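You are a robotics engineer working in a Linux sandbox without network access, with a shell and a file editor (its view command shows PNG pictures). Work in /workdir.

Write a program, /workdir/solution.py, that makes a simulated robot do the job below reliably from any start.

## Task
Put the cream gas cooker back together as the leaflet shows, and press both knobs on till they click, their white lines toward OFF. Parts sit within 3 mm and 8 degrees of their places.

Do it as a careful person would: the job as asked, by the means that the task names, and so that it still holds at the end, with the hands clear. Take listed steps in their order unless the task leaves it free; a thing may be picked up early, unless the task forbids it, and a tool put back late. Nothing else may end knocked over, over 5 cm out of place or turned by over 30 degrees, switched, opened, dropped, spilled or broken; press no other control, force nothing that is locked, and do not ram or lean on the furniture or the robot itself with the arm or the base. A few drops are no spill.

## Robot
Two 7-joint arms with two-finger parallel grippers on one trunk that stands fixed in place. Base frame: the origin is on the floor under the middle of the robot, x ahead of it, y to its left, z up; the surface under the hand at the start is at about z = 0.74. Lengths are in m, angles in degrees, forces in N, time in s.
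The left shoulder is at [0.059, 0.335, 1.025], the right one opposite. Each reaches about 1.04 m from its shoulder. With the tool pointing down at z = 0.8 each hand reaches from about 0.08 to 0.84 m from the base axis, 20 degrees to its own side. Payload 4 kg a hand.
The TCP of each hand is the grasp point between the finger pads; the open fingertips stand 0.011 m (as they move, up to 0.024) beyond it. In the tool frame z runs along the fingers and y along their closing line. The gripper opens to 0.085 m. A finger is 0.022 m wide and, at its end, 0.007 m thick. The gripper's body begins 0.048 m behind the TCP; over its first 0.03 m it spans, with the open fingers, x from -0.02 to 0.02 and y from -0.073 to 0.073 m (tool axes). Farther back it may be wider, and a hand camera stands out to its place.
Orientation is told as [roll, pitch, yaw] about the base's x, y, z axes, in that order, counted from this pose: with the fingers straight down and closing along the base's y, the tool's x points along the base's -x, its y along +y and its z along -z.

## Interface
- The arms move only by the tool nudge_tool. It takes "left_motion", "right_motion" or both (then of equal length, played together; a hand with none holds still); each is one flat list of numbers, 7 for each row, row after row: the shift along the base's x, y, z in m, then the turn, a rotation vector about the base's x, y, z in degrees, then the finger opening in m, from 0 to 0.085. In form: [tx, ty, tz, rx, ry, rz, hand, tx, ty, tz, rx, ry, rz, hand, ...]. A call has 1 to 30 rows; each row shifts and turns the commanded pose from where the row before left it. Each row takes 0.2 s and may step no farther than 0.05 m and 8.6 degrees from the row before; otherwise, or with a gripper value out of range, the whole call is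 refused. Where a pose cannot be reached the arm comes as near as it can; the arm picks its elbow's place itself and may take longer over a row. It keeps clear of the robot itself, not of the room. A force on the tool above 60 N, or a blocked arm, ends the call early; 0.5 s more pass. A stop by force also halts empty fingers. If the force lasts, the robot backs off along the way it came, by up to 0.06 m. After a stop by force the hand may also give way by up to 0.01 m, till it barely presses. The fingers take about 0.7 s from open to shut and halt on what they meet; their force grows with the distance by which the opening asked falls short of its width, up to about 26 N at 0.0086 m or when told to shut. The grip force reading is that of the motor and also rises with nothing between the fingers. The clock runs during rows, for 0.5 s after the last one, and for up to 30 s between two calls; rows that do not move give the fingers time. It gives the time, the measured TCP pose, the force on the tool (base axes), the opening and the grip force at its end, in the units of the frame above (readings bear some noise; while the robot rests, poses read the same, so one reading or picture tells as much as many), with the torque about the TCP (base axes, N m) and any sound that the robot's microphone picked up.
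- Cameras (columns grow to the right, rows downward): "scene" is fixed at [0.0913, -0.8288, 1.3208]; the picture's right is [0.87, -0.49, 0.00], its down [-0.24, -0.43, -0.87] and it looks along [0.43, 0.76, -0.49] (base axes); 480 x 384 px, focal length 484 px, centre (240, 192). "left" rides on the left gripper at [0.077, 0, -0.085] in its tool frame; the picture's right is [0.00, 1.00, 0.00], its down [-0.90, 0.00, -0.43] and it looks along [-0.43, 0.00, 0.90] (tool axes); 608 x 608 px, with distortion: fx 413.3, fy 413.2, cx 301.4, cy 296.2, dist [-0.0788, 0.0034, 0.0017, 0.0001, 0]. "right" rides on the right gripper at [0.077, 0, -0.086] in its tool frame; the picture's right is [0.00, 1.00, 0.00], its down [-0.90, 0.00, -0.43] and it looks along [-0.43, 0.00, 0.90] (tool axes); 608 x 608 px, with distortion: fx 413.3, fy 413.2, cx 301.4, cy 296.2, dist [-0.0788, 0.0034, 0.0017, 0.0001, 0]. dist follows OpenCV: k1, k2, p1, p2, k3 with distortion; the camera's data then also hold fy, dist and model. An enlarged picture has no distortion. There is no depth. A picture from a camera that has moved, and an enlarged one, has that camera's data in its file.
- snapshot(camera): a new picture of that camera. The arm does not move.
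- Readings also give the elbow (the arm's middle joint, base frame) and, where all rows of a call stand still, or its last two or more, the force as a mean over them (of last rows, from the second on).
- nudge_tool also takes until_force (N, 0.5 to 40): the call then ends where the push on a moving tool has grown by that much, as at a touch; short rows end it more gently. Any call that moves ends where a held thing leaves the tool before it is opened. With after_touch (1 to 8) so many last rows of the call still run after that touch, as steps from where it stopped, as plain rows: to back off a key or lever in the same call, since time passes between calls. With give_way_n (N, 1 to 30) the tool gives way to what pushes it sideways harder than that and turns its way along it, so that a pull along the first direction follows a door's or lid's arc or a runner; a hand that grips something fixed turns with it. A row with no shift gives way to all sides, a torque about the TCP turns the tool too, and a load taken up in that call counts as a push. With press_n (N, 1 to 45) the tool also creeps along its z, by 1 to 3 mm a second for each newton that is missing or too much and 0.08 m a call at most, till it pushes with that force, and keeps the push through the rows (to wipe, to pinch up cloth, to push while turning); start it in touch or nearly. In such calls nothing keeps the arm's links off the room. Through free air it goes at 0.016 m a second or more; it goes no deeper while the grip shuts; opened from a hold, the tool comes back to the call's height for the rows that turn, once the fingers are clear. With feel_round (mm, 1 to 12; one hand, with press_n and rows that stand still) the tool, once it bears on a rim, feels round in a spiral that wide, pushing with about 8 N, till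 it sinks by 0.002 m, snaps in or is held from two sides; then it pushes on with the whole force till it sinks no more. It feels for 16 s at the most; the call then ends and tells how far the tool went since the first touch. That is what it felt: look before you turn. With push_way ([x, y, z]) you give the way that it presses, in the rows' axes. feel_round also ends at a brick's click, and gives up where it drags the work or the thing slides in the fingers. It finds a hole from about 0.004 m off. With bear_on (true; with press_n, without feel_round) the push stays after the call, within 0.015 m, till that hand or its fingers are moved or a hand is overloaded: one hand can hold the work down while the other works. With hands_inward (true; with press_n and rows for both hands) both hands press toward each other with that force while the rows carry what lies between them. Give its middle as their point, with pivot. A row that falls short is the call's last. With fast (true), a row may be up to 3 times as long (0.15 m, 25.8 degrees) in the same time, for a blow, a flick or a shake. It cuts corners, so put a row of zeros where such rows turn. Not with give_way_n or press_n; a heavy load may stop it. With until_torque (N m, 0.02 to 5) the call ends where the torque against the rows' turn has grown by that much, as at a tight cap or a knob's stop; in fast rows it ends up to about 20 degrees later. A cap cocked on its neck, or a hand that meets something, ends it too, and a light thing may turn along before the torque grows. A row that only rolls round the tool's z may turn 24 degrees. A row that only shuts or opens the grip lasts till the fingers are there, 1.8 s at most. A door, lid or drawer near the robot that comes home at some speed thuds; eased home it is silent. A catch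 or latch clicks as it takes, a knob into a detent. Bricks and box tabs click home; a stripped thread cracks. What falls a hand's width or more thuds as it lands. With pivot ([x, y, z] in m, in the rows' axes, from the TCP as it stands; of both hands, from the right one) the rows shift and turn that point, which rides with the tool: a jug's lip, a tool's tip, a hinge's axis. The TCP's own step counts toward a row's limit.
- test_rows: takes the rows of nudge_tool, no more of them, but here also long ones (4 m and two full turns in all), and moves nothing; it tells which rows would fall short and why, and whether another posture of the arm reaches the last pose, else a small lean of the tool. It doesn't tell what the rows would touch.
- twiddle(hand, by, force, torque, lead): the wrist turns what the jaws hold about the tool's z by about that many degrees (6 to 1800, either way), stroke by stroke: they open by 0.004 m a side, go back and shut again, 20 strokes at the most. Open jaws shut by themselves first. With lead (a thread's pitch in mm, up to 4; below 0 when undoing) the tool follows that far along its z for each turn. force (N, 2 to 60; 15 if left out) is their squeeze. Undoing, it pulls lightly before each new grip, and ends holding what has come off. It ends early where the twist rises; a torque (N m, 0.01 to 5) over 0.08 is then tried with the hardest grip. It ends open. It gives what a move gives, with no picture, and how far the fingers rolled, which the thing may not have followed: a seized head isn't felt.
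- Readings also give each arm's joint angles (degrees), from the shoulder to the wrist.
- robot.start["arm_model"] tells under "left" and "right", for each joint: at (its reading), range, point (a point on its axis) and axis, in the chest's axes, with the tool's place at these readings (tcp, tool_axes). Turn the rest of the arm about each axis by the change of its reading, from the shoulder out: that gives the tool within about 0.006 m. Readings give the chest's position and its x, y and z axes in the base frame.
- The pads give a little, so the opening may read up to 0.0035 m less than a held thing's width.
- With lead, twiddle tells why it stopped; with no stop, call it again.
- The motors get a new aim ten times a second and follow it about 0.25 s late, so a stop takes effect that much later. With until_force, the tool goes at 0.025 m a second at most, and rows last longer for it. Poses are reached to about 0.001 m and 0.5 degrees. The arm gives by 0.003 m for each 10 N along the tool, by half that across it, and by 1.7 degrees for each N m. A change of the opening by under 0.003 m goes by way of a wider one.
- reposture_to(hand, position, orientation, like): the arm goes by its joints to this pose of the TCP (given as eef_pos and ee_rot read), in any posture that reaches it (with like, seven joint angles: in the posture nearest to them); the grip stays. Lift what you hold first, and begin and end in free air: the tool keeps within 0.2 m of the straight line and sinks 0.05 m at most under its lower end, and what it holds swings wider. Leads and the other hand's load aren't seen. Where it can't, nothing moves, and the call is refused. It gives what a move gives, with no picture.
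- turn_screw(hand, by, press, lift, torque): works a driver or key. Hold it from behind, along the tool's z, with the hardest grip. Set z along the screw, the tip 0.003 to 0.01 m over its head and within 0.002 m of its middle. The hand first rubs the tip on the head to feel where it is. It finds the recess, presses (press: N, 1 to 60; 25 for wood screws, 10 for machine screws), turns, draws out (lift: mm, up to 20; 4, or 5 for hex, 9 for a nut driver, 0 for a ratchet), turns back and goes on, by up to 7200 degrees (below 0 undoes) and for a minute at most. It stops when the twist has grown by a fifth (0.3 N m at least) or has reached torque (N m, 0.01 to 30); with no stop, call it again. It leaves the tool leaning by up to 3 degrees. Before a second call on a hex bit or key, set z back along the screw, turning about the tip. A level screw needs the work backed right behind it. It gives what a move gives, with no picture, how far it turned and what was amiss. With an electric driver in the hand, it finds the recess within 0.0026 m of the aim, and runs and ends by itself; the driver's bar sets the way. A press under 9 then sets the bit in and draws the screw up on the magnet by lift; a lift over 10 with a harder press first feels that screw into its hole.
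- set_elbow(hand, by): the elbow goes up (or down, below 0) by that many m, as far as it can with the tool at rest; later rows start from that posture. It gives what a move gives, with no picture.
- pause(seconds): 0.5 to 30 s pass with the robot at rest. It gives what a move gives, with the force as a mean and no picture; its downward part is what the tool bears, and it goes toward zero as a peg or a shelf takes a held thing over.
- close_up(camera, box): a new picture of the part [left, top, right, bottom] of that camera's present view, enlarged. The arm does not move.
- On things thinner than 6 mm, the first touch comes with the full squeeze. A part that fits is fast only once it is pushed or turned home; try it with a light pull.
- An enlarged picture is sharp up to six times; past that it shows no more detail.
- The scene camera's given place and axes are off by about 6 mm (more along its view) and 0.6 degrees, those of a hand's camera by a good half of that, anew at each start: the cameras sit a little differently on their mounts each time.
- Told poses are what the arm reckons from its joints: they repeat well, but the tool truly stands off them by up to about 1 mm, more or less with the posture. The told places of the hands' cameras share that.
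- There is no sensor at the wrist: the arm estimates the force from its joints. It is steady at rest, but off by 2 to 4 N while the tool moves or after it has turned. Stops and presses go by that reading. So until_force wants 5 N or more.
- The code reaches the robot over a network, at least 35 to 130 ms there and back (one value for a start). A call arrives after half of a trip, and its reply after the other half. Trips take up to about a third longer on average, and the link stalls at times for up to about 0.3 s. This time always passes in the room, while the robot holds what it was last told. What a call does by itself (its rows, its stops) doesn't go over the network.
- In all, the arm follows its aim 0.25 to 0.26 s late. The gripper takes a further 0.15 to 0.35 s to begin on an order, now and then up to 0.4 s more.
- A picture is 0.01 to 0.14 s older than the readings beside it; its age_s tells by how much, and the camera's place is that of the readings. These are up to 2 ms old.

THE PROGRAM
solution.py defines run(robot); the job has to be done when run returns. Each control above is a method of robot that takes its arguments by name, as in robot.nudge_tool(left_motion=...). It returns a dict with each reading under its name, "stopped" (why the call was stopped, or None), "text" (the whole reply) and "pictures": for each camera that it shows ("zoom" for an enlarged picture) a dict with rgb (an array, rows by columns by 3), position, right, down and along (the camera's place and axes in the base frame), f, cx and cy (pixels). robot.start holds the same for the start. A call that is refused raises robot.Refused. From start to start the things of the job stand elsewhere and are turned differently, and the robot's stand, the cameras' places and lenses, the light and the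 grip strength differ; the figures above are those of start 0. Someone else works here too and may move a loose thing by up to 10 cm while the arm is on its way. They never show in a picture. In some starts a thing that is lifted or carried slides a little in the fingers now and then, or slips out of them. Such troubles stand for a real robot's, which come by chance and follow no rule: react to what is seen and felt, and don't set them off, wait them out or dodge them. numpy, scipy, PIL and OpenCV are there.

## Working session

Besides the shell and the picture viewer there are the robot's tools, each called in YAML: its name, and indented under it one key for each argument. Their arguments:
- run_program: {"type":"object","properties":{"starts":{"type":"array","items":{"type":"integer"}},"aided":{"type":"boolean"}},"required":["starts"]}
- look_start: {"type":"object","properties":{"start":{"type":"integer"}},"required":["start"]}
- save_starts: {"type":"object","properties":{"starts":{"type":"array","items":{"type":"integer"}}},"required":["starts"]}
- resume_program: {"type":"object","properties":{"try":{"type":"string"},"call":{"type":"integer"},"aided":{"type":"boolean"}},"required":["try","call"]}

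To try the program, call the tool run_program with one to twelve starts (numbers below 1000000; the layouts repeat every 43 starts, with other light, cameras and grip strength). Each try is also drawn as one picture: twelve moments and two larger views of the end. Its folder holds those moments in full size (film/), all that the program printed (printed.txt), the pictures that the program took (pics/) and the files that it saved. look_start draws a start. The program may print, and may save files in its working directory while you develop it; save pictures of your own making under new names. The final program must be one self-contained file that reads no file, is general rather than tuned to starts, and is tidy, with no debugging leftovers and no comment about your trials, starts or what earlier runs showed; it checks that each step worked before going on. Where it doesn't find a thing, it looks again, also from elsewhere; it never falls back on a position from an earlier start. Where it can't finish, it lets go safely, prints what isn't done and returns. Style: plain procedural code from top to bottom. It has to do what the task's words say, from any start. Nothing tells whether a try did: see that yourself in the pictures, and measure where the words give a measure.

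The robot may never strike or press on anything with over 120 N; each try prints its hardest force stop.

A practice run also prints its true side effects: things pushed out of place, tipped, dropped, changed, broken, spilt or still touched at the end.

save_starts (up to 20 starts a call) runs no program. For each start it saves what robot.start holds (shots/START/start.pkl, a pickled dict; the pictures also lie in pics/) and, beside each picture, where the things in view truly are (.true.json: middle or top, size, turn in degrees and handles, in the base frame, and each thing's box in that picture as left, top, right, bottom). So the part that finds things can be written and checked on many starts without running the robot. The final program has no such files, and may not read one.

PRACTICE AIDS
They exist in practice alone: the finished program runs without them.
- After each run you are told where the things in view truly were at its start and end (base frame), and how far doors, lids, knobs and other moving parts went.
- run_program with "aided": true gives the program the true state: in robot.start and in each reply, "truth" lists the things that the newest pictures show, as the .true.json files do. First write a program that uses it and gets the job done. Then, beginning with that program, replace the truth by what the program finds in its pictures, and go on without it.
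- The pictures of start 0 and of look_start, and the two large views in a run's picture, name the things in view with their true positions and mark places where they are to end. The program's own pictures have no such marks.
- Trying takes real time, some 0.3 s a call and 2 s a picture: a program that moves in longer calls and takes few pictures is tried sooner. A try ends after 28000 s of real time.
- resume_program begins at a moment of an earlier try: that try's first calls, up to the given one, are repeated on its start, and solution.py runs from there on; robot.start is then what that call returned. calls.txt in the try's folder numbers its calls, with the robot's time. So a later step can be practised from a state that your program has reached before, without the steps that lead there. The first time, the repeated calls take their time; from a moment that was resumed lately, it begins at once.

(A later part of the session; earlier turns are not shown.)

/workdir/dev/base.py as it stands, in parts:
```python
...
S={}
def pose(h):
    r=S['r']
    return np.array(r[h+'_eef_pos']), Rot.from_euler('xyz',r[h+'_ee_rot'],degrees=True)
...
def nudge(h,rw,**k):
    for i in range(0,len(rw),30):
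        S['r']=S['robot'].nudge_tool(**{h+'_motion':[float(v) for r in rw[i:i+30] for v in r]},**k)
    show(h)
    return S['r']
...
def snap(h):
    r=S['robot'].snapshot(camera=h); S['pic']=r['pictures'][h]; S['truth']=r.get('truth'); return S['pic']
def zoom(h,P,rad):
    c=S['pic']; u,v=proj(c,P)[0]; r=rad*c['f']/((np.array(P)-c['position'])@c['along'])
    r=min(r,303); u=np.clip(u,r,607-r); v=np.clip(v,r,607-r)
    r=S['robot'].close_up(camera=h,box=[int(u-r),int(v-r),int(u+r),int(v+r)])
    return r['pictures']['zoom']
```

run_program:
  starts: [0]
  aided: true

```text
start 0: the program ran to its end; ended at 65 s after 121 calls; force stops 0; side effects: none; picture: runs/007_start0/film.png
truly, at the start (base frame, m): steel drip ring middle [0.456, 0.239, 0.749], turned 50.0 degrees; large brass burner crown middle [0.532, -0.409, 0.75], turned 61.0 degrees; large black burner cap middle [0.456, 0.418, 0.748], turned -123.0 degrees; iron pan support middle [0.63, 0.27, 0.765], turned -88.0 degrees; steel drip ring middle [0.373, -0.278, 0.749], turned -86.0 degrees; small brass burner crown middle [0.36, 0.393, 0.75], turned -47.0 degrees; small black burner cap middle [0.628, -0.424, 0.748], turned -59.0 degrees; iron pan support middle [0.638, -0.247, 0.765], turned -173.0 degrees; green cooker knob middle [0.598, 0.419, 0.751], turned -87.0 degrees; green cooker knob middle [0.445, -0.396, 0.751], turned -85.0 degrees
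truly, at the end (base frame, m): steel drip ring middle [0.456, 0.239, 0.749], turned 50.0 degrees; large brass burner crown middle [0.532, -0.409, 0.75], turned 61.0 degrees; large black burner cap middle [0.456, 0.418, 0.748], turned -123.0 degrees; iron pan support middle [0.63, 0.27, 0.765], turned -88.0 degrees; steel drip ring middle [0.373, -0.278, 0.749], turned -86.0 degrees; small brass burner crown middle [0.36, 0.393, 0.75], turned -47.0 degrees; small black burner cap middle [0.628, -0.424, 0.748], turned -59.0 degrees; iron pan support middle [0.638, -0.247, 0.765], turned -173.0 degrees; green cooker knob middle [0.598, 0.419, 0.751], turned -87.0 degrees; green cooker knob middle [0.445, -0.396, 0.751], turned -85.0 degrees
-0.2] F [0.0, 0.1, -0.5] T [0.04, -0.05, -0.01] w 0.0852 0.1 None J [20.4, 44.9, -29.7, 68.4, 21.6, 71.6, 130.8]
pause t 44.2 [0.5299, -0.0002, 0.9201] [-0.2, -0.2, -0.2] F [0.1, 0.2, -0.8] T [0.04, -0.05, -0.03] w 0.0852 0.0 None J [20.4, 44.9, -29.7, 68.4, 21.6, 71.6, 130.8]
 t 45.2 [0.5299, -0.0002, 0.9201] [-0.3, -0.2, -0.2] F [-0.1, -0.1, -0.9] T [0.11, -0.06, -0.02] w 0.0852 0.1 None J [20.4, 44.9, -29.7, 68.4, 21.6, 71.6, 130.8]
      | left joints allow a turn about the tool's z of: [60.0, -350.0]
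 t 47.7 [0.5151, 0.0147, 0.9586] [0.2, 0.1, 45.3] F [1.9, -1.6, -0.2] T [0.29, 0.27, 0.16] w 0.0852 0.2 None J [24.1, 38.9, -20.2, 69.3, 12.9, 74.2, 91.0]
      | left joints allow a turn about the tool's z of: [110.0, -310.0]
pause t 48.8 [0.5154, 0.0145, 0.959] [0.2, 0.1, 45.2] F [1.5, -1.2, 1.3] T [0.24, 0.2, 0.16] w 0.0852 0.0 None J [24.1, 38.9, -20.2, 69.1, 12.9, 74.3, 91.2]
 t 51.3 [0.4994, 0.0127, 0.998] [0.0, -0.2, 89.9] F [2.5, -0.9, -1.2] T [0.06, 0.35, 0.06] w 0.0852 0.0 None J [31.1, 34.4, -8.8, 67.9, 5.2, 78.1, 50.6]
      | left joints allow a turn about the tool's z of: [150.0, -260.0]
pause t 52.4 [0.4995, 0.0127, 0.9977] [0.0, -0.2, 89.8] F [2.4, -0.6, -1.4] T [0.03, 0.31, 0.06] w 0.0852 0.1 None J [31.0, 34.5, -8.9, 67.9, 5.2, 78.1, 50.8]
 t 54.9 [0.4852, 0.0156, 0.9591] [0.0, 0.0, 135.1] F [2.9, -1.5, 0.1] T [0.18, 0.52, 0.14] w 0.0852 0.0 None J [37.0, 33.6, 1.2, 76.2, -0.7, 70.2, 9.1]
      | left joints allow a turn about the tool's z of: [210.0, -220.0]
pause t 55.9 [0.4851, 0.0156, 0.9591] [0.0, 0.0, 134.9] F [3.2, -1.5, -0.3] T [0.19, 0.6, 0.17] w 0.0852 0.0 None J [37.0, 33.6, 1.1, 76.2, -0.6, 70.2, 9.2]
 t 58.4 [0.4829, -0.0007, 0.9783] [0.2, 0.1, 180.0] F [2.4, -0.2, 0.0] T [0.05, 0.41, -0.08] w 0.0852 0.1 None J [44.1, 33.7, 11.3, 72.7, -6.7, 74.0, -32.8]
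      | left joints allow a turn about the tool's z of: [250.0, -170.0]
pause t 59.5 [0.4829, -0.0005, 0.9783] [0.3, 0.1, -180.0] F [2.8, 0.2, 0.0] T [-0.02, 0.47, -0.02] w 0.0852 0.0 None J [44.1, 33.7, 11.3, 72.7, -6.7, 74.0, -32.9]
 t 63.2 [0.4511, 0.3001, 1.0295] [-0.2, 0.1, 90.2] F [1.3, -0.6, -0.5] T [0.1, 0.11, 0.09] w 0.0852 0.1 None J [5.0, 12.6, 1.1, 95.3, -0.3, 71.9, 86.0]
      | left joints allow a turn about the tool's z of: [90.0, -320.0]
 t 65.4 [0.4496, 0.4199, 1.0507] [0.0, 0.1, 29.8] F [0.5, -1.7, 0.0] T [0.18, 0.02, 0.06] w 0.0852 0.0 None J [-14.9, 13.1, -2.2, 90.6, 0.5, 76.4, 162.8]
      | left joints allow a turn about the tool's z of: [10.0, -360.0]
```

```bash
cd /workdir; grep -v 'joints allow' runs/007_start0/printed.txt | head -14 | cut -c1-120; cat > dev/vis.py <<'E'
import numpy as np, cv2, json, glob
from scipy.spatial.transform import Rotation as Rot
from scipy.optimize import least_squares
def load(f):
    c=json.load(open(f[:-4]+'.json')); c['rgb']=cv2.imread(f)[:,:,::-1].copy(); c['name']=f
    c['p']=np.array(c['position']); c['R']=Rot.from_matrix(np.array([c['right'],c['down'],c['along']]).T).as_matrix()
    c['p0'],c['R0']=c['p'],c['R']
    c['img']=cv2.GaussianBlur(np.sqrt(c['rgb'].astype(np.float32)+4),(0,0),1.0)
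    return c
def fix(c,e):
    c['p']=c['p0']+c['R0']@e[:3]; c['R']=c['R0']@Rot.from_rotvec(e[3:6]).as_matrix(); c['fs']=1+(e[6] if len(e)>6 else 0)
def proj(c,P):
    d=(np.atleast_2d(P)-c['p'])@c['R']; x=d[:,0]/d[:,2]*c.get('fs',1); y=d[:,1]/d[:,2]*c.get('fs',1)
    if c.get('dist') is not None:
        k1,k2,p1,p2,k3=c['dist']; r=x*x+y*y; g=1+k1*r+k2*r*r+k3*r**3
        x,y=x*g+2*p1*x*y+p2*(r+2*x*x),y*g+p1*(r+2*y*y)+2*p2*x*y
    return np.stack([c['cx']+c['f']*x,c['cy']+c.get('fy',c['f'])*y],-1)-c.get('off',0)
def brass(c):
    h=cv2.cvtColor(cv2.GaussianBlur(c['rgb'],(0,0),1),cv2.COLOR_RGB2HSV)
    m=((h[...,0]>12)&(h[...,0]<30)&(h[...,1]>170)&(h[...,2]>50)).astype(np.uint8)
    n,l,st,ce=cv2.connectedComponentsWithStats(m)
    return [(st[i,4],ce[i]) for i in range(1,n)]
E
cat > dev/cal.py <<'E'
import sys; sys.path.insert(0,'dev')
from vis import *
fs=sorted(glob.glob('runs/007_start0/pics/*.png'))[3:]
obs=[]
for i in range(0,len(fs),7):
    h=0 if 'right' in fs[i] else 1
    for j in (0,1):
        c=load(fs[i+1+j]); b=brass(c)
        if b:
            a,ce=max(b,key=lambda t:t[0])
            if a>800: obs.append((h,j,c,ce)); 
def res(x):
    r=[]
    for h,j,c,ce in obs:
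        fix(c,x[6+6*h:12+6*h]); P=x[3*j:3*j+3]
        r+=list((proj(c,P)[0]-ce)/c['f']*((P-c['p'])@c['R'][:,2])*1000)
    return np.r_[r,x[6:9]*50,x[12:15]*50,x[9:12]*20,x[15:18]*20]
s=least_squares(res,np.r_[.55,-.08,.8,.55,.08,.8,np.zeros(12)])
print(np.round(s.x[:6],4),np.round(s.x[6:]*1000,2))
for o,r in zip(obs,s.fun.reshape(-1,2)): print(o[0],o[1],o[2]['name'][-12:],np.round(r,2))
np.save('dev/cal7.npy',s.x)
E
python3 dev/cal.py; cat runs/007_start0/pics/00[678]*.json
```

```text
 t 1.5 [0.4494, 0.401, 1.0499] [-0.1, 0.0, 29.9] F [1.2, 0.7, -1.1] T [0.05, 0.12, 0.06] w 0.0852 0.0 None J [-26.1, 13.
 t 3.6 [0.5129, -0.0007, 0.9989] [0.0, 0.1, 0.0] F [0.2, -0.8, 0.4] T [-0.04, 0.15, 0.02] w 0.0852 0.0 None J [22.4, 39.
pause t 4.7 [0.5129, -0.0007, 0.9988] [0.0, 0.1, 0.0] F [0.3, -0.2, 0.2] T [-0.16, 0.22, -0.03] w 0.0852 0.0 None J [22.
pause t 6.3 [0.5129, -0.0007, 0.9988] [0.0, 0.1, 0.0] F [-0.2, -0.2, 0.3] T [-0.14, 0.16, -0.09] w 0.0852 0.0 None J [22
 t 8.0 [0.512, -0.0001, 0.9976] [-0.1, 0.1, 0.0] F [-0.2, -0.4, 0.2] T [-0.08, 0.19, -0.04] w 0.0852 0.1 None J [22.5, 3
 t 9.7 [0.5302, 0.0005, 0.9201] [-0.1, 0.2, 0.0] F [0.5, -0.2, 0.4] T [0.1, 0.13, 0.07] w 0.0852 0.0 None J [21.7, 44.9,
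pause t 10.8 [0.5299, 0.0005, 0.9203] [0.0, 0.1, 0.0] F [1.3, 0.4, 0.1] T [0.02, 0.27, 0.09] w 0.0852 0.1 None J [21.7, 
pause t 12.4 [0.5299, 0.0005, 0.9202] [0.0, 0.1, 0.0] F [1.4, 0.9, -0.4] T [-0.07, 0.28, 0.07] w 0.0852 0.0 None J [21.7
 t 13.3 [0.5299, 0.0005, 0.9202] [0.0, 0.1, 0.0] F [1.2, 0.7, -0.6] T [-0.03, 0.24, 0.03] w 0.0852 0.1 None J [21.7, 44.
 t 15.8 [0.5157, -0.0154, 0.9592] [0.3, -0.2, -45.2] F [-2.0, -0.9, 0.1] T [-0.09, -0.03, 0.12] w 0.0852 0.1 None J [25.
pause t 16.9 [0.5156, -0.0152, 0.9589] [0.2, -0.2, -45.1] F [-2.4, -1.1, 0.1] T [-0.08, -0.04, 0.15] w 0.0852 0.0 None J
 t 19.3 [0.4996, -0.0131, 0.9978] [-0.2, -0.2, -90.0] F [-2.2, -1.8, 1.9] T [0.03, -0.16, 0.48] w 0.0852 0.0 None J [31.
pause t 20.4 [0.4995, -0.013, 0.9985] [-0.1, -0.1, -89.8] F [-2.4, -2.1, 2.7] T [0.12, -0.18, 0.61] w 0.0852 0.0 None J 
 t 22.9 [0.4859, -0.0146, 0.9588] [0.2, 0.2, -135.4] F [-3.3, -2.2, 1.8] T [0.0, -0.37, 0.43] w 0.0852 0.0 None J [38.5,
[ 0.5408 -0.0824  0.807   0.5389  0.0833  0.8062] [  0.29   0.47   3.87   4.41   2.96 -12.2    0.07   2.56  -2.45   6.9
   1.4   -9.92]
0 0 008_zoom.png [0.12 0.45]
0 1 009_zoom.png [-0.26  0.59]
0 0 020_zoom.png [0.21 0.1 ]
0 1 021_zoom.png [-0.15  0.31]
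0 0 029_zoom.png [0.26 0.01]
0 1 030_zoom.png [0.06 0.07]
0 0 039_zoom.png [ 0.41 -0.11]
0 1 040_zoom.png [ 0.36 -0.19]
0 0 049_zoom.png [-0.35 -0.24]
0 1 050_zoom.png [-0.16 -0.23]
0 0 058_zoom.png [-0.56 -0.26]
0 1 059_zoom.png [ 0.07 -0.5 ]
1 0 074_zoom.png [-0.44 -0.12]
1 1 075_zoom.png [-0.01 -0.36]
1 0 086_zoom.png [-0.63 -0.12]
1 1 087_zoom.png [ 0.03 -0.27]
1 0 095_zoom.png [-0.23 -0.14]
1 1 096_zoom.png [ 0.04 -0.04]
1 0 105_zoom.png [ 0.23 -0.19]
1 1 106_zoom.png [ 0.45 -0.08]
1 0 115_zoom.png [0.12 0.23]
1 1 116_zoom.png [0.27 0.28]
1 0 124_zoom.png [0.08 0.38]
1 1 125_zoom.png [0.09 0.42]
{"position": [0.436, -0.0001, 1.0829], "right": [0.0007, 1.0, -0.0007], "down": [0.9038, -0.0003, 0.4279], "along": [0.4279, -0.0009, -0.9038], "f": 413.3, "cx": 301.4, "cy": 296.2, "fy": 413.2, "dist": [-0.0788, 0.0034, 0.0017, 0.0001, 0], "model": "radial", "age_s": 0.102}{"position": [0.436, -0.0001, 1.0829], "right": [0.0007, 1.0, -0.0006], "down": [0.9038, -0.0004, 0.4279], "along": [0.4279, -0.0009, -0.9038], "f": 2611.6, "cx": 983.7, "cy": 479.4, "age_s": 0.126}
```

```bash
cd /workdir; cat >> dev/vis.py <<'E'
def ray(c,uv):
    uv=np.atleast_2d(uv).astype(float)
    K=np.array([[c['f'],0,c['cx']],[0,c.get('fy',c['f']),c['cy']],[0,0,1]])
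    n=cv2.undistortPoints(uv[:,None],K,np.array(c.get('dist') or [0]*5,float))[:,0]
    d=np.c_[n,np.ones(len(n))]@c['R'].T
    return d/np.linalg.norm(d,axis=1)[:,None]
def onz(c,uv,z):
    d=ray(c,uv); return c['p']+d*((z-c['p'][2])/d[:,2])[:,None]
def circ(x,y,z,r,n=72):
    a=np.arange(n)*2*np.pi/n
    return np.c_[x+r*np.cos(a),y+r*np.sin(a),np.full(n,z)],np.c_[-np.sin(a),np.cos(a),np.zeros(n)]
def edges(c,P,T,reach):
    uv=proj(c,P); t=proj(c,P+T*1e-4)-uv; t/=np.linalg.norm(t,axis=1)[:,None]; n=np.c_[-t[:,1],t[:,0]]
    sc=c['f']/np.mean((P-c['p'])@c['R'][:,2]); k=max(2.,reach*sc)
    s=np.arange(-k,k+.01,.25)
    q=(uv[:,None]+s[None,:,None]*n[:,None]).astype(np.float32)
    f=lambda d:cv2.remap(c['img'],q[...,0]+d*n[:,None,0].astype(np.float32),q[...,1]+d*n[:,None,1].astype(np.float32),cv2.INTER_CUBIC)
    g=np.linalg.norm(f(1)-f(-1),axis=2); i=g.argmax(1); gm=g.max(1)
    ok=(i>0)&(i<len(s)-1)&(gm>.5)&(uv.min(1)>k+3)&(uv.max(1)<604-k)
    return uv+s[i][:,None]*n,n,ok,sc
def fitc(views,x0,reaches=(.001,.0007,.0005,.0004),near=False,free=(0,1,2,3),tag=''):
    x=np.array(x0,float); free=list(free)
    for rc in reaches:
        E=[]
        for c in views:
            P,T=circ(*x); m,n,ok,sc=edges(c,P,T,rc)
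            if near:
                v=c['p'][:2]-x[:2]; ok&=((P[:,:2]-x[:2])@v)*near>.1*x[3]*np.linalg.norm(v)
            E.append((c,m,n,ok,sc))
        def res(y):
            z=x.copy(); z[free]=y
            P,_=circ(*z); return np.concatenate([(((proj(c,P)-m)*n).sum(1)/sc*1000)[ok] for c,m,n,ok,sc in E])
        s=least_squares(res,x[free],loss='soft_l1',f_scale=.08,x_scale=.001); x[free]=s.x
    print(tag,np.round(x*1000,2),'med',np.round(np.median(abs(s.fun)),3),len(s.fun))
    return x
def draw(c,curves):
    im=(255*(c['rgb'][:,:,::-1]/255.)**.6).astype(np.uint8).copy()
    for P in curves:
        for u in proj(c,P): cv2.circle(im,tuple(int(v) for v in np.round(u*16)),12,(0,0,255),-1,cv2.LINE_AA,4)
    return im
def tile(ims,cols,sz=480,out='dev/t.png'):
    ims=[cv2.resize(i,(sz,sz),interpolation=cv2.INTER_AREA) for i in ims]
    while len(ims)%cols: ims.append(ims[0]*0)
    cv2.imwrite(out,np.vstack([np.hstack(ims[i:i+cols]) for i in range(0,len(ims),cols)]))
E
cat > dev/geo.py <<'E'
import sys; sys.path.insert(0,'dev')
from vis import *
x=np.load('dev/cal7.npy'); e=x[6:12]
def L(i):
    c=load(glob.glob(f'runs/006_start0/pics/{i:03d}*.png')[0]); fix(c,e); return c
def tri(cs,uvs):
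    A=0;b=0
    for c,uv in zip(cs,uvs):
        d=ray(c,uv)[0]; M=np.eye(3)-np.outer(d,d); A=A+M; b=b+M@c['p']
    return np.linalg.solve(A,b)
def profile(c,P,pts):
    # pts: pixel rows on the near meridian
    pass
ims=[]
for ids,rb,rs in (((4,11),.0067,.010),((5,12),.0107,.014)):
    V=[L(i) for i in ids]; uv=[max(brass(c),key=lambda t:t[0])[1] for c in V]
    P=tri(V,uv); print('jet',P)
    for c,u in zip(V,uv): c['off']=proj(c,P)[0]-u
    cs=[fitc(V,[*P,rb],tag='black'),fitc(V,[*P,rs-.0015],tag='top',free=(2,3),reaches=(.0005,.0004,.0003)),
        fitc(V,[*P[:2],P[2]-.002,rs],tag='chamf',near=1,free=(2,3),reaches=(.0005,.0004,.0003)),
        fitc(V,[*P[:2],P[2]-.014,rs],tag='stubfoot',near=1,free=(2,3)),
        fitc(V,[*P[:2],P[2]-.014,.018],tag='fl top',near=1,free=(2,3),reaches=(.0005,.0004,.0003)),
        fitc(V,[*P[:2],P[2]-.0155,.0195],tag='fl ch',near=1,free=(2,3),reaches=(.0005,.0004,.0003)),
        fitc(V,[*P[:2],P[2]-.020,.0195],tag='fl foot',near=1,free=(2,3))]
    ims+=[draw(c,[circ(*k)[0] for k in cs]) for c in V]
un=lambda u,v:(607-u*608/480,607-v*608/480)
V=[L(6),L(13)]; P=tri(V,[un(264,258),un(302,227)]); print(P)
t=fitc(V,[*P,.002],tag='spindle top',reaches=(.0004,.0003,.0002))
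cs=[t,fitc(V,[*t[:2],t[2]-.001,.003],tag='sp ch',free=(2,3),reaches=(.0004,.0003)),fitc(V,[*t[:2],t[2]-.011,.009],tag='collar',free=(2,3)),fitc(V,[*t[:2],t[2]-.014,.009],tag='collar foot',near=1,free=(2,))]
ims+=[draw(c,[circ(*k)[0] for k in cs]) for c in V]
tile(ims,3,608)
E
python3 dev/geo.py
```

```text
jet [ 0.53899061 -0.08179661  0.81008729]
black [538.96 -81.78 809.94   6.84] med 0.022 144
top [538.99 -81.8  809.8    8.88] med 0.036 118
chamf [538.99 -81.8  808.09  10.  ] med nan 0
stubfoot [538.99 -81.8  798.02  10.89] med 0.039 62
fl top [538.99 -81.8  798.16  18.33] med 0.035 51
fl ch [538.99 -81.8  796.7   19.86] med 0.049 60
fl foot [538.99 -81.8  792.27  19.84] med 0.058 52
jet [0.53693826 0.08203568 0.808975  ]
black [536.95  82.03 808.78  10.77] med 0.053 144
top [536.94  82.04 808.68  12.8 ] med 0.061 128
chamf [536.94  82.04 806.98  14.  ] med nan 0
stubfoot [536.94  82.04 797.06  14.97] med 0.037 64
fl top [536.94  82.04 797.17  18.4 ] med 0.06 60
fl ch [536.94  82.04 795.71  19.91] med 0.067 61
fl foot [536.94  82.04 791.31  19.96] med 0.059 59
[ 0.42660674 -0.08600386  0.80724672]
spindle top [425.7  -88.82 808.03   4.33] med 0.028 9
sp ch [425.7  -88.82 811.66   4.55] med 0.058 5
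collar [425.7  -88.82 796.85   8.84] med 0.117 23
collar foot [425.7  -88.82 794.02   9.  ] med 0.073 7
numpy/_core/fromnumeric.py:3860: RuntimeWarning: Mean of empty slice.
  return _methods._mean(a, axis=axis, dtype=dtype,
numpy/_core/_methods.py:144: RuntimeWarning: invalid value encountered in scalar divide
  ret = ret.dtype.type(ret / rcount)
```

View /workdir/dev/t.png

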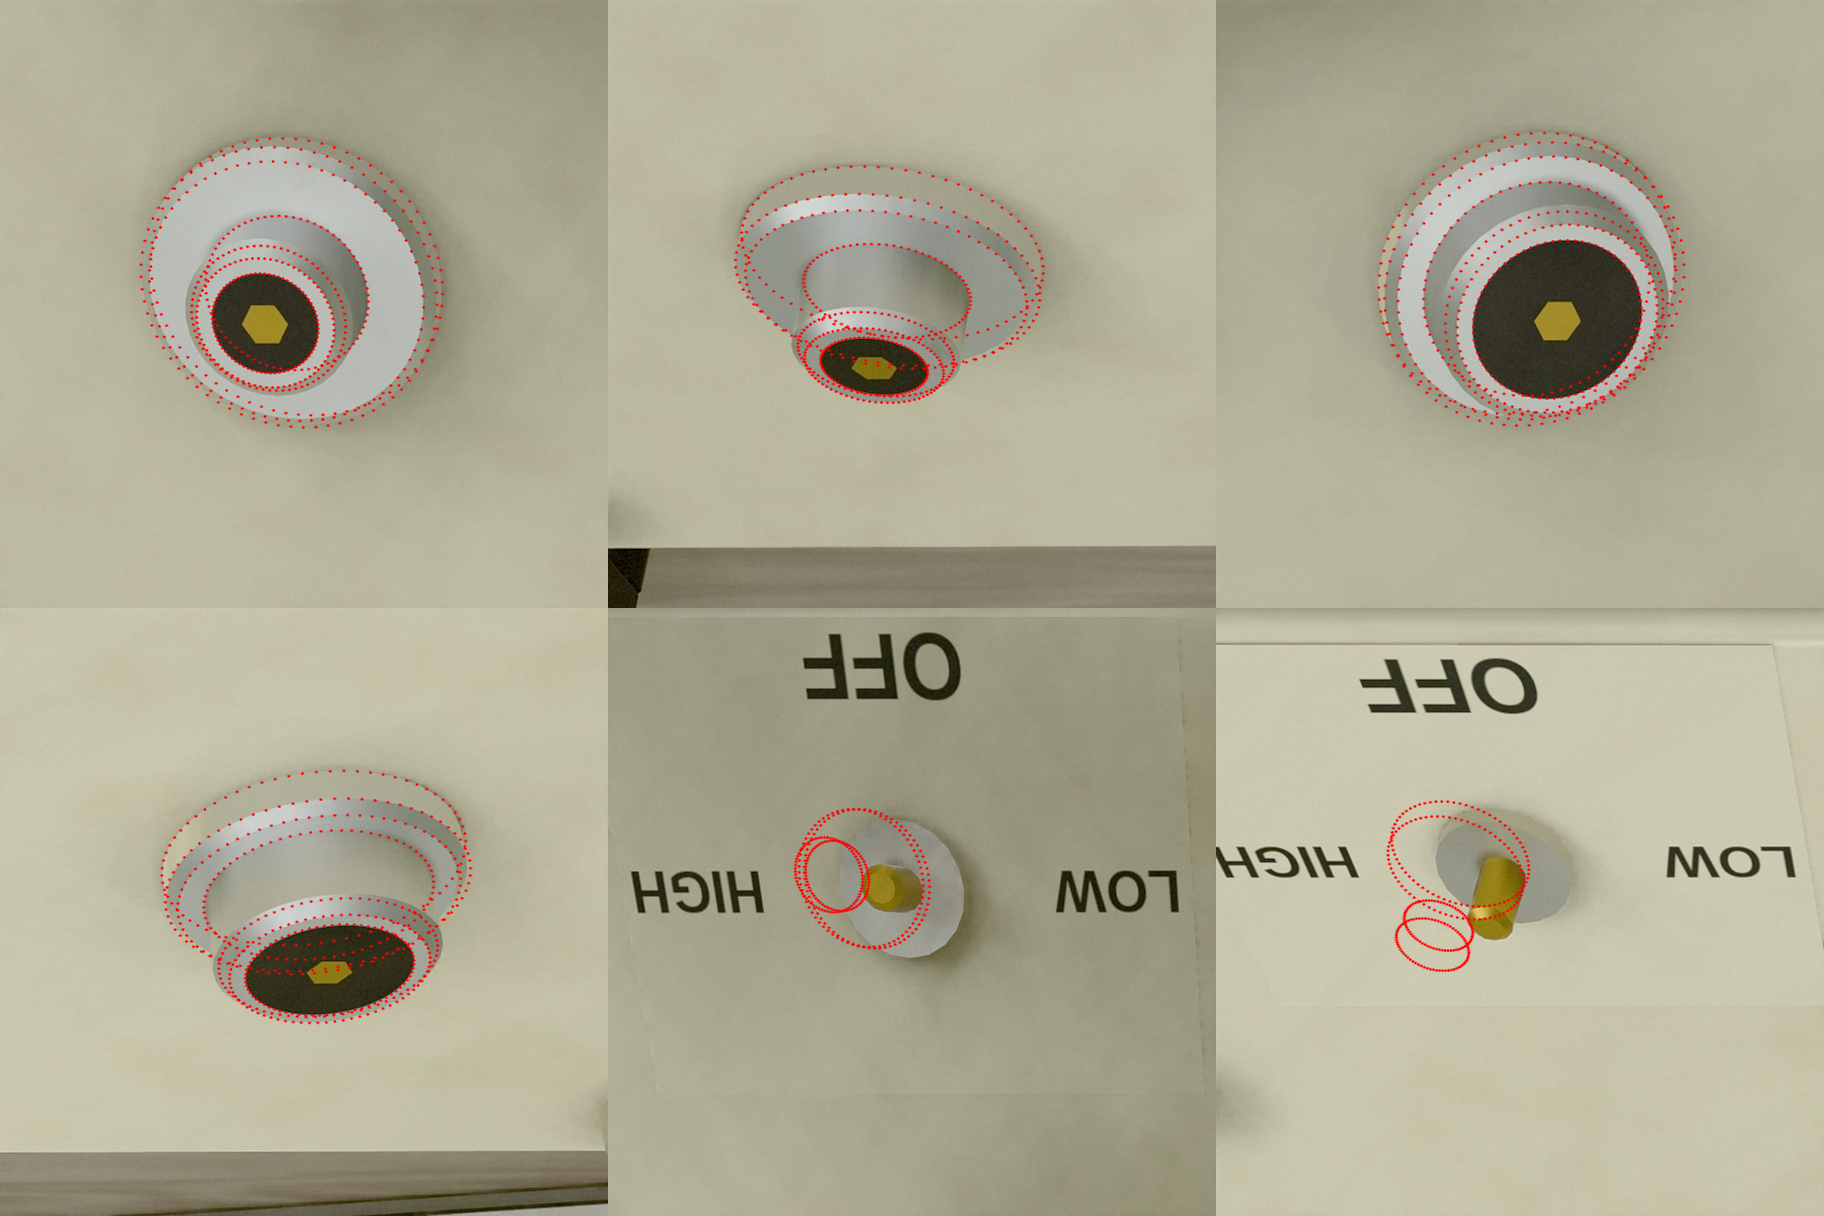

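```bash
cd /workdir; cat > dev/geo2.py <<'E'
import sys; sys.path.insert(0,'dev')
from vis import *
import warnings; warnings.simplefilter('ignore')
np.set_printoptions(suppress=True,linewidth=150)
fs=sorted(glob.glob('runs/007_start0/pics/*.png'))[3:]
obs=[]
def add(h,j,f):
    c=load(f); b=brass(c)
    if b:
        a,ce=max(b,key=lambda t:t[0])
        if a>200: obs.append((h,j,c,ce))
for i in range(0,len(fs),7):
    for j in (0,1): add(0 if 'right' in fs[i] else 1,j,fs[i+1+j])
for j,i in((0,4),(1,5),(0,11),(1,12)): add(0,j,f'runs/006_start0/pics/{i:03d}_zoom.png')
for wf in (1e4,1):
  def res(x):
    r=[]
    for h,j,c,ce in obs:
        fix(c,x[6+7*h:13+7*h]); P=x[3*j:3*j+3]
        r+=list((proj(c,P)[0]-ce)/c['f']*((P-c['p'])@c['R'][:,2])*1000)
    return np.r_[r,x[6:9]*50,x[13:16]*50,x[9:12]*20,x[16:19]*20,x[12]*wf,x[19]*wf]
  s=least_squares(res,np.r_[.55,-.08,.8,.55,.08,.8,np.zeros(14)])
  print(np.round(s.x[:6],4),np.round(s.x[6:]*1000,2),s.cost)
  if wf>1: e=s.x[6:13]
def L(i):
    c=load(glob.glob(f'runs/006_start0/pics/{i:03d}*.png')[0]); fix(c,e); return c
def tri(cs,uvs):
    A=0;b=0
    for c,uv in zip(cs,uvs):
        d=ray(c,uv)[0]; M=np.eye(3)-np.outer(d,d); A=A+M; b=b+M@c['p']
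    P=np.linalg.solve(A,b)
    for c,u in zip(cs,uvs): c['off']=0; c['off']=proj(c,P)[0]-u
    return P
ims=[]
V=[L(6),L(13)]; P=tri(V,[(273,279),(277,319)]); print(P)
t=fitc(V,[*P,.002],tag='spindle top',reaches=(.0004,.0003,.0003))
cs=[t,fitc(V,[*t[:2],t[2]-.001,.003],tag='sp ch',free=(2,3),reaches=(.0004,.0003)),fitc(V,[*t[:2],t[2]-.011,.009],tag='collar'),fitc(V,[*t[:2],t[2]-.014,.009],tag='collar foot',near=1,free=(2,))]
ims+=[draw(c,[circ(*k,n=30)[0] for k in cs]) for c in V]
un=lambda u,v:(607-u*608/480,607-v*608/480)
# cups
c=L(15)
for u in (149,330):
    P=onz(c,un(u,218),.796)[0]
    t=fitc([c],[*P,.0065],tag='cup in',free=(0,1,3)); t2=fitc([c],[*t[:3],.0087],tag='cup out',free=(3,)); fitc([c],[*t[:2],.79,t2[3]],tag='cup foot',near=1,free=(2,)); 
    t3=fitc([c],[*t[:2],.79,.005],tag='cup bottom',near=-1,free=(3,))
ims+=[draw(c,[circ(*k,n=30)[0] for k in (t,t2,t3)])]
c=L(3)
for u in ((103,221),(227,221),(255,221),(380,221),(78,349),(225,351),(258,351),(405,349)):
    fitc([c],[*onz(c,un(*u),.796)[0],.0087],tag='cup',free=(0,1),reaches=(.002,.001,.001))
print('corners',np.round(onz(c,[un(*u) for u in((92,211),(391,211),(46,444),(437,444))],.79),4))
# ring
V=[L(19),L(29)]; P=tri(V,[un(250,240),un(252,246)]); t=fitc(V,[*P,.021],tag='ring hole',reaches=(.002,.001,.0005))
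cs=[t,fitc(V,[*t[:2],t[2]+.016,.0565],tag='ring out',reaches=(.0015,.001,.0007))]; cs+=[fitc(V,[*cs[1][:3],.0535],tag='ring in',reaches=(.001,.001,.0007)),fitc(V,[*t[:3],.052],tag='floor',near=-1,free=(2,3))]
ims+=[draw(c,[circ(*k)[0] for k in cs]) for c in V]
V=[L(24),L(34)]; P=tri(V,[un(243,235),un(241,209)]); t=fitc(V,[*P,.016],tag='crown hole',reaches=(.002,.001,.0005))
cs=[t,fitc(V,[*t[:3],.028],tag='crown out'),fitc(V,[*t[:2],t[2]-.02,.016],tag='hole foot',near=-1,free=(3,))]
ims+=[draw(c,[circ(*k)[0] for k in cs]) for c in V]
V=[L(20),L(30)]; print('line in',tri(V,[un(257,241),un(255,207)]),'out',tri(V,[un(276,333),un(282,281)]))
V=[L(26),L(36)]
for a,b in (((178,222),(182,197)),((292,208),(298,189)),((235,275),(236,230)),((235,166),(247,157)),((231,77),(251,116)),((55,237),(62,208)),((406,203),(409,186)),((87,117),(110,157)),((391,86),(399,141)),((62,423),(27,365)),((428,384),(428,339)),((238,388),(226,309))):
    P=tri(V,[un(*a),un(*b)]); print(np.round(Rot.from_euler('z',-7,degrees=True).apply(P-[.638,-.247,.74])*1000,1))
tile(ims,4,480)
np.save('dev/e0.npy',e)
E
python3 dev/geo2.py
```

```text
[ 0.5413 -0.0819  0.8117  0.5381  0.0835  0.8103] [ -0.51   1.35   0.22   0.57   7.61 -19.27   0.     0.12   4.42  -5.81   7.4    3.18 -17.84  -0.  ] 2.7585634602186997
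[ 0.5411 -0.0814  0.8112  0.538   0.0831  0.8098] [ -0.48   0.97  -0.6    0.95   7.53 -19.58  10.89   0.03   3.99  -4.22   7.7    3.49 -17.91   1.  ] 2.6091336646419725
[ 0.42809096 -0.08383541  0.80808306]
spindle top [428.15 -83.87 808.36   1.97] med 0.022 94
sp ch [428.15 -83.87 807.33   2.92] med 0.052 101
collar [428.09 -83.96 797.16   8.96] med 0.048 87
collar foot [428.15 -83.87 794.84   9.  ] med 0.192 33
cup in [474.57  14.78 796.     6.78] med 0.035 69
cup out [474.57  14.78 796.     9.05] med 0.065 42
cup foot [474.57  14.78 789.25   9.05] med 0.095 32
cup bottom [474.57  14.78 790.     4.8 ] med 0.064 29
cup in [475.53 -15.61 796.     6.8 ] med 0.028 69
cup out [475.53 -15.61 796.     9.09] med 0.044 47
cup foot [475.53 -15.61 789.25   9.09] med 0.063 31
cup bottom [475.53 -15.61 790.     4.85] med 0.066 30
cup [604.99 153.68 796.     8.7 ] med 0.554 35
cup [604.94  17.12 796.     8.7 ] med 0.194 62
cup [605.76 -13.23 796.     8.7 ] med 0.235 62
cup [ 609.38 -150.63  796.      8.7 ] med 0.577 51
cup [468.2  148.73 796.     8.7 ] med 0.287 54
cup [470.82  14.4  796.     8.7 ] med 0.185 63
cup [472.5  -15.43 796.     8.7 ] med 0.174 26
cup [ 476.67 -151.64  796.      8.7 ] med 0.406 43
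corners [[ 0.621   0.1718  0.79  ]
 [ 0.6283 -0.1683  0.79  ]
 [ 0.3872  0.1669  0.79  ]
 [ 0.3937 -0.1725  0.79  ]]
ring hole [ 370.91 -278.86  742.83   20.47] med 0.059 144
ring out [ 370.93 -278.81  757.81   57.47] med 0.122 144
ring in [ 370.96 -278.79  757.55   54.4 ] med 0.085 135
floor [ 370.91 -278.86  741.99   51.82] med 0.063 67
crown hole [ 533.19 -408.81  759.33   15.54] med 0.061 144
crown out [ 533.17 -408.81  759.25   27.86] med 0.055 143
hole foot [ 533.19 -408.81  739.33   16.04] med 0.09 44
line in [ 0.44226906 -0.39483938  0.76265542] out [ 0.4304922  -0.39614181  0.76239764]
[-0.9 24.2 46.8]
[  0.3 -22.6  47.5]
[-26.8   0.4  47.5]
[19.3 -0.6 52.7]
[69.   2.6 46. ]
[-1.5 73.1 44.9]
[ -2.7 -68.9  48.3]
[67.1 72.4 27.7]
[ 69.  -68.4  28.6]
[-72.9  70.9  27.3]
[-72.6 -70.5  27. ]
[-71.4  -0.3  46.1]
```

View /workdir/dev/t.png

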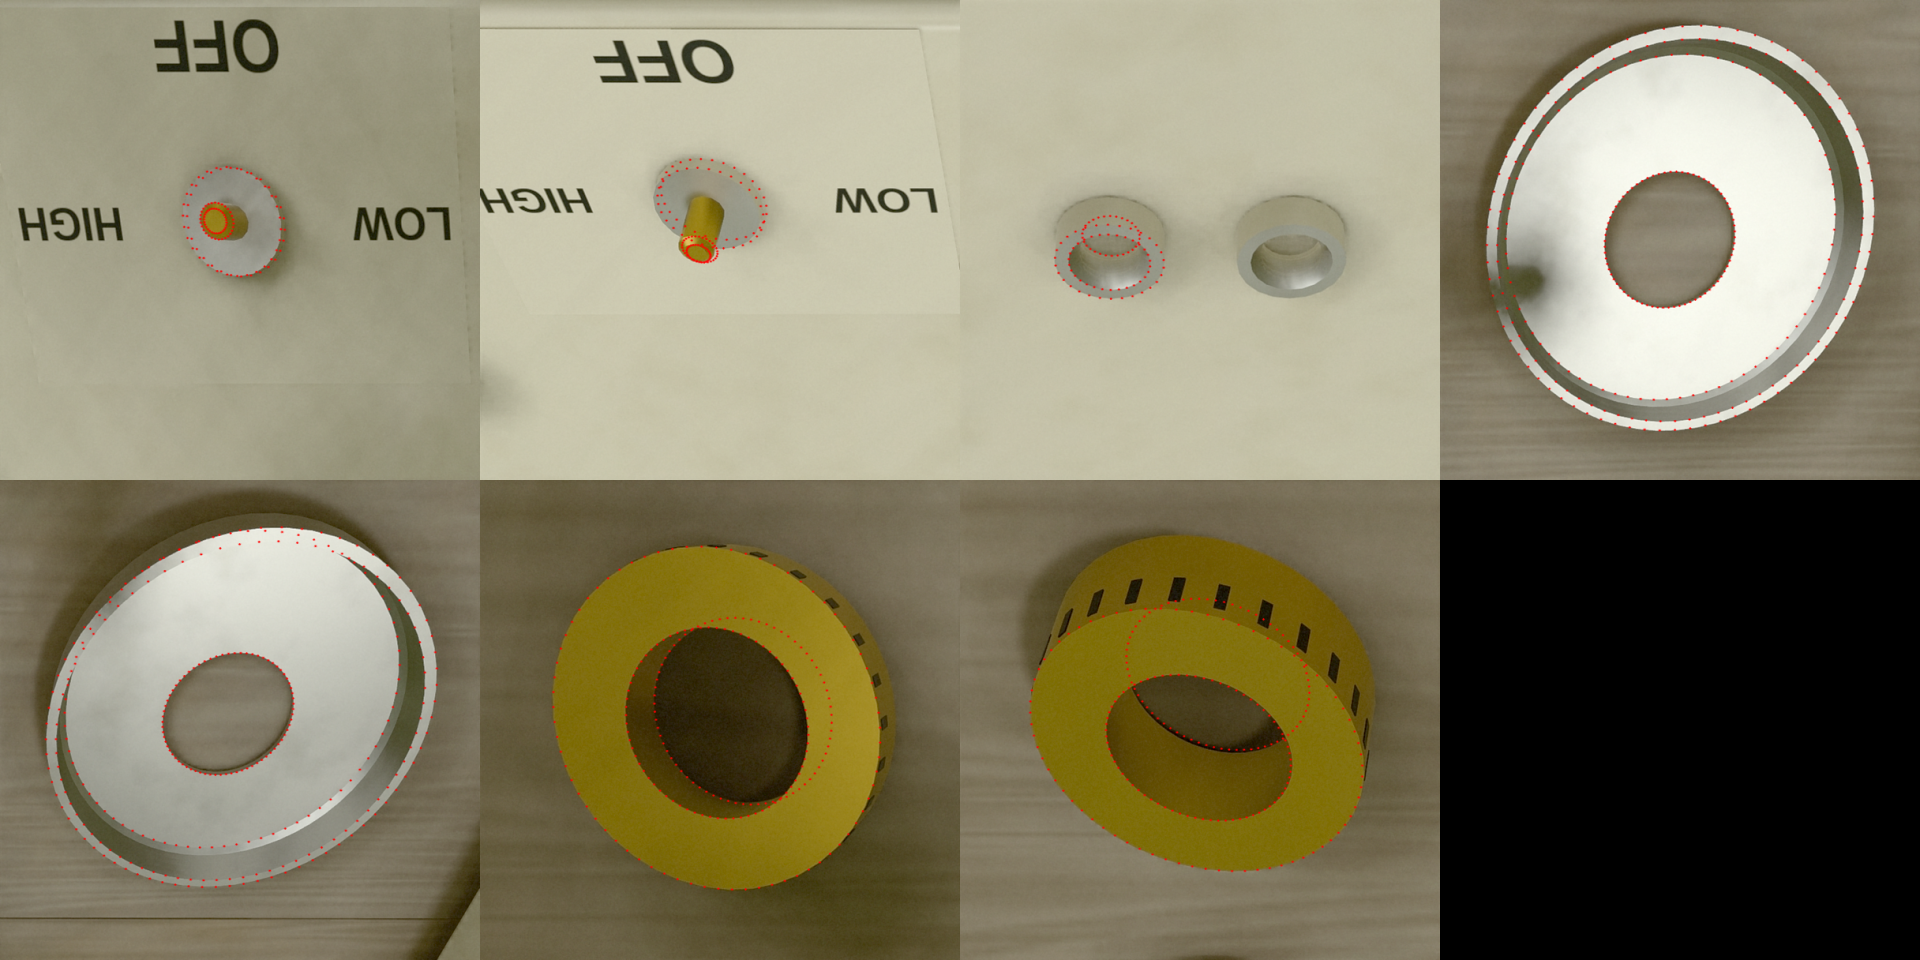

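```bash
cd /workdir; cat >> dev/base.py <<'E'
CMD={}
SIDE={'left':1,'right':-1}
def sync(h):
    p,R=pose(h); e=R.as_euler('xyz',degrees=True); CMD[h]=np.r_[p,e[0],e[1],unwrap(h,p,e[2])]
def unwrap(h,p,yaw):
    s=SIDE[h]; az=np.degrees(np.arctan2(p[1]-s*.335,p[0]-.06))
    return az+s*((s*(yaw-az))%360)
def go(h,p,yaw,w,pitch=0,step=.045,hold=0,**k):
    a=CMD[h]; b=np.r_[p,0,pitch,unwrap(h,p,yaw)]
    n=max(1,int(np.ceil(max(np.linalg.norm(b[:3]-a[:3])/step,np.linalg.norm(b[3:]-a[3:])/8))))
    q=np.linspace(a,b,n+1); R=Rot.from_euler('xyz',q[:,3:],degrees=True)
    rw=np.c_[np.diff(q[:,:3],axis=0),(R[1:]*R[:-1].inv()).as_rotvec(degrees=True),np.full(n,w)].tolist()+[[0,0,0,0,0,0,w]]*hold
    r=nudge(h,rw,**k); CMD[h]=b
    print('      err',np.round((pose(h)[0]-b[:3])*1000,1))
    if r['stopped']: sync(h)
    return r
def grip(h,w): return nudge(h,[[0,0,0,0,0,0,w]]*2)
def tr(name,near):
    l=[t for t in S['truth'] if name in t['name']]
    if not l: print('   no truth'); return
    t=min(l,key=lambda t:np.linalg.norm(np.array(t['centre'][:2])-near[:2])); print('   TRUE',t); return t
E
cat dev/base.py > solution.py; cat >> solution.py <<'E'
def run(robot):
    S['robot']=robot; S['r']=robot.start; T0=robot.start['truth']
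    sync('left');sync('right')
    C=np.array([.5395,.0005]); TOP=.792
    go('left',[.4,.38,1.05],30,.085)
    for yaw,w in((-30,.085),(-120,.085),(-120,.032),(-120,.006)):
        go('right',[.4,-.3,1.05],yaw,w,hold=5); snap('right')
        c=snap('scene'); u,v=proj(c,[.4,-.3,1.13])[0]; print(u,v)
        robot.close_up(camera='scene',box=[int(u-125),max(0,int(v-100)),int(u+125),max(0,int(v-100))+200])
    jobs=[('right','ring',-1,-1),('left','ring',1,1),('right','large brass',-1,1),('left','small brass',1,-1),('left','large black',1,1),('right','small black',-1,-1),('right','support',-1,-1),('left','support',1,1),('left','knob',1,1),('right','knob',-1,-1)]
    for h,name,sd,to in jobs:
        print('=====',h,name); s=SIDE[h]
        S['truth']=T0; t=tr(name,np.array([.5,sd*.4])); c=np.array(t['centre'][:2]); goal=C+[0,to*.083]
        y0=y1=s*30; off=np.zeros(2); dz=TOP-.74; w=.085
        if name=='ring': off=np.array([0,s*.056]); z=.74+.024+.005; w=.03
        if 'brass' in name: z=.74+.021+.005; dz+=.006; w=t['size'][0]+.016
        if 'black' in name: z=.74+.021+.003; dz+=.020; w=t['size'][0]+.016
        if name=='support':
            y0=(t['yaw']+45)%90-45+s*90; y1=s*90; off=np.array([.034,0]); z=.74+.036+.024; w=.03
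        if name=='knob':
            y1=s*180; y0=y1+t['yaw']+90; z=.74+.023+.004; w=.05; goal=goal+[-.1125,0]; dz+=.003
        rz=lambda a:Rot.from_euler('z',a,degrees=True).as_matrix()[:2,:2]
        g=c+rz(y0)@off
        go(h,[*g,.92],y0,.085); snap(h); t=tr(name,c); g=np.array(t['centre'][:2])+rz(y0)@off
        go(h,[*g,z+.04],y0,w); snap(h)
        go(h,[*g,z],y0,w,until_force=8); grip(h,0); snap(h); tr(name,c)
        go(h,[*g,z+.11],y0,0,step=.03); snap(h); t=tr(name,c); p=pose(h)[0]
        if name=='ring': off=rz(-y0)@(p[:2]-t['centre'][:2])
        g=goal+rz(y1)@off
        go(h,[*g,z+.13],y1,0); go(h,[*g,z+dz+.045],y1,0); snap(h); t=tr(name,goal); zoom(h,np.array(t['centre'])-[0,0,.02],t['size'][0]*.6+.015)
        go(h,[*g,z+dz+.02],y1,0,until_force=8)
        go(h,[*g,z+dz-.003],y1,0,step=.002,until_force=8); snap(h); tr(name,goal)
        if name=='knob':
            for f in (10,20,30):
                nudge(h,[[0,0,0,0,0,0,0]]*5,press_n=f); snap(h); tr(name,goal)
            sync(h)
        grip(h,w); go(h,[*g,.95],y1,w); snap(h); tr(name,goal)
        go(h,[.4,s*.38,1.0],s*30,.085)
E
```

```text
(no output)
```

run_program:
  starts: [0]
  aided: true

```text
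start 0: the program ran to its end; ended at 265 s after 229 calls; force stops 0; side effects: none; picture: runs/008_start0/film.png
truly, at the start (base frame, m): steel drip ring middle [0.456, 0.239, 0.749], turned 50.0 degrees; large brass burner crown middle [0.532, -0.409, 0.75], turned 61.0 degrees; large black burner cap middle [0.456, 0.418, 0.748], turned -123.0 degrees; iron pan support middle [0.63, 0.27, 0.765], turned -88.0 degrees; steel drip ring middle [0.373, -0.278, 0.749], turned -86.0 degrees; small brass burner crown middle [0.36, 0.393, 0.75], turned -47.0 degrees; small black burner cap middle [0.628, -0.424, 0.748], turned -59.0 degrees; iron pan support middle [0.638, -0.247, 0.765], turned -173.0 degrees; green cooker knob middle [0.598, 0.419, 0.751], turned -87.0 degrees; green cooker knob middle [0.445, -0.396, 0.751], turned -85.0 degrees
truly, at the end (base frame, m): steel drip ring middle [0.54, 0.083, 0.804], turned 52.0 degrees; large brass burner crown middle [0.539, 0.083, 0.811], turned 60.0 degrees; large black burner cap middle [0.539, 0.083, 0.822], turned -123.0 degrees; iron pan support middle [0.539, 0.083, 0.82], turned -90.0 degrees; steel drip ring middle [0.54, -0.082, 0.804], turned -84.0 degrees; small brass burner crown middle [0.54, -0.082, 0.811], turned -46.0 degrees; small black burner cap middle [0.54, -0.082, 0.822], turned -59.0 degrees; iron pan support middle [0.541, -0.083, 0.82], turned 180.0 degrees; green cooker knob middle [0.427, 0.083, 0.809], turned -90.0 degrees; green cooker knob middle [0.427, -0.083, 0.81], turned -89.0 degrees
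00.0, -270.0]
      | stopped in row 8 (right hand): the force on the tool changed by as much as was asked; the commanded pose now lies on the row's line, as far along as the tool got
      err [ 0.8  0.1 14.5]
   TRUE {'name': 'green cooker knob', 'centre': [0.427, -0.082, 0.818], 'size': [0.032, 0.032, 0.022], 'yaw': -90.0, 'tilt': 0, 'foot_top_z': [0.807, 0.829]}
 t 252.8 [0.4274, -0.0823, 0.8277] [0.5, -0.3, -180.0] F [0.4, -4.0, 1.4] T [-0.01, 0.06, 0.03] w 0.0319 26.0 None J [32.4, 34.4, -2.3, 104.0, 2.3, 42.2, -35.9]
      | right joints allow a turn about the tool's z of: [200.0, -270.0]
   TRUE {'name': 'green cooker knob', 'centre': [0.427, -0.082, 0.812], 'size': [0.032, 0.032, 0.022], 'yaw': -90.0, 'tilt': 0, 'foot_top_z': [0.801, 0.823]}
 t 254.5 [0.4278, -0.083, 0.8226] [0.5, -0.1, 180.0] F [-2.4, -8.3, 15.7] T [-0.06, 0.18, 0.07] w 0.0319 25.5 None J [32.5, 34.9, -2.1, 104.4, 2.4, 41.1, -36.0]
      | right joints allow a turn about the tool's z of: [200.0, -270.0]
      | heard: snap
   TRUE {'name': 'green cooker knob', 'centre': [0.427, -0.083, 0.809], 'size': [0.032, 0.032, 0.022], 'yaw': -90.0, 'tilt': 0, 'foot_top_z': [0.798, 0.82]}
 t 256.2 [0.4283, -0.0832, 0.8177] [0.1, -0.1, -180.0] F [-4.9, -10.6, 30.9] T [-0.04, 0.33, 0.14] w 0.0319 25.5 None J [32.0, 35.4, -2.4, 104.8, 2.2, 40.1, -35.6]
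      | right joints allow a turn about the tool's z of: [200.0, -270.0]
   TRUE {'name': 'green cooker knob', 'centre': [0.427, -0.083, 0.809], 'size': [0.032, 0.032, 0.022], 'yaw': -90.0, 'tilt': 0, 'foot_top_z': [0.798, 0.82]}
 t 258.8 [0.4286, -0.0827, 0.8191] [0.1, -0.1, -180.0] F [0.2, -0.4, -0.4] T [-0.12, 0.14, 0.05] w 0.0497 0.1 None J [32.1, 35.2, -2.3, 104.7, 2.1, 40.2, -35.6]
      | right joints allow a turn about the tool's z of: [200.0, -270.0]
      | heard: pop
 t 260.7 [0.426, -0.0809, 0.9343] [0.5, -0.3, -180.0] F [-1.1, -0.8, 0.4] T [0.09, -0.19, 0.14] w 0.0497 0.1 None J [32.4, 25.0, -2.6, 96.2, 1.6, 59.4, -35.6]
      | right joints allow a turn about the tool's z of: [200.0, -270.0]
      err [ -1.    1.6 -15.7]
   TRUE {'name': 'green cooker knob', 'centre': [0.427, -0.083, 0.81], 'size': [0.032, 0.032, 0.022], 'yaw': -89.0, 'tilt': 0, 'foot_top_z': [0.799, 0.821]}
 t 265.4 [0.3986, -0.3797, 0.9843] [0.2, -0.4, -29.9] F [2.6, 0.2, -1.4] T [0.24, 0.25, -0.32] w 0.0852 0.1 None J [-25.6, 9.5, -19.7, 108.9, 3.6, 61.8, 154.6]
      | right joints allow a turn about the tool's z of: [340.0, -20.0]
      err [ -1.4   0.3 -15.7]
```

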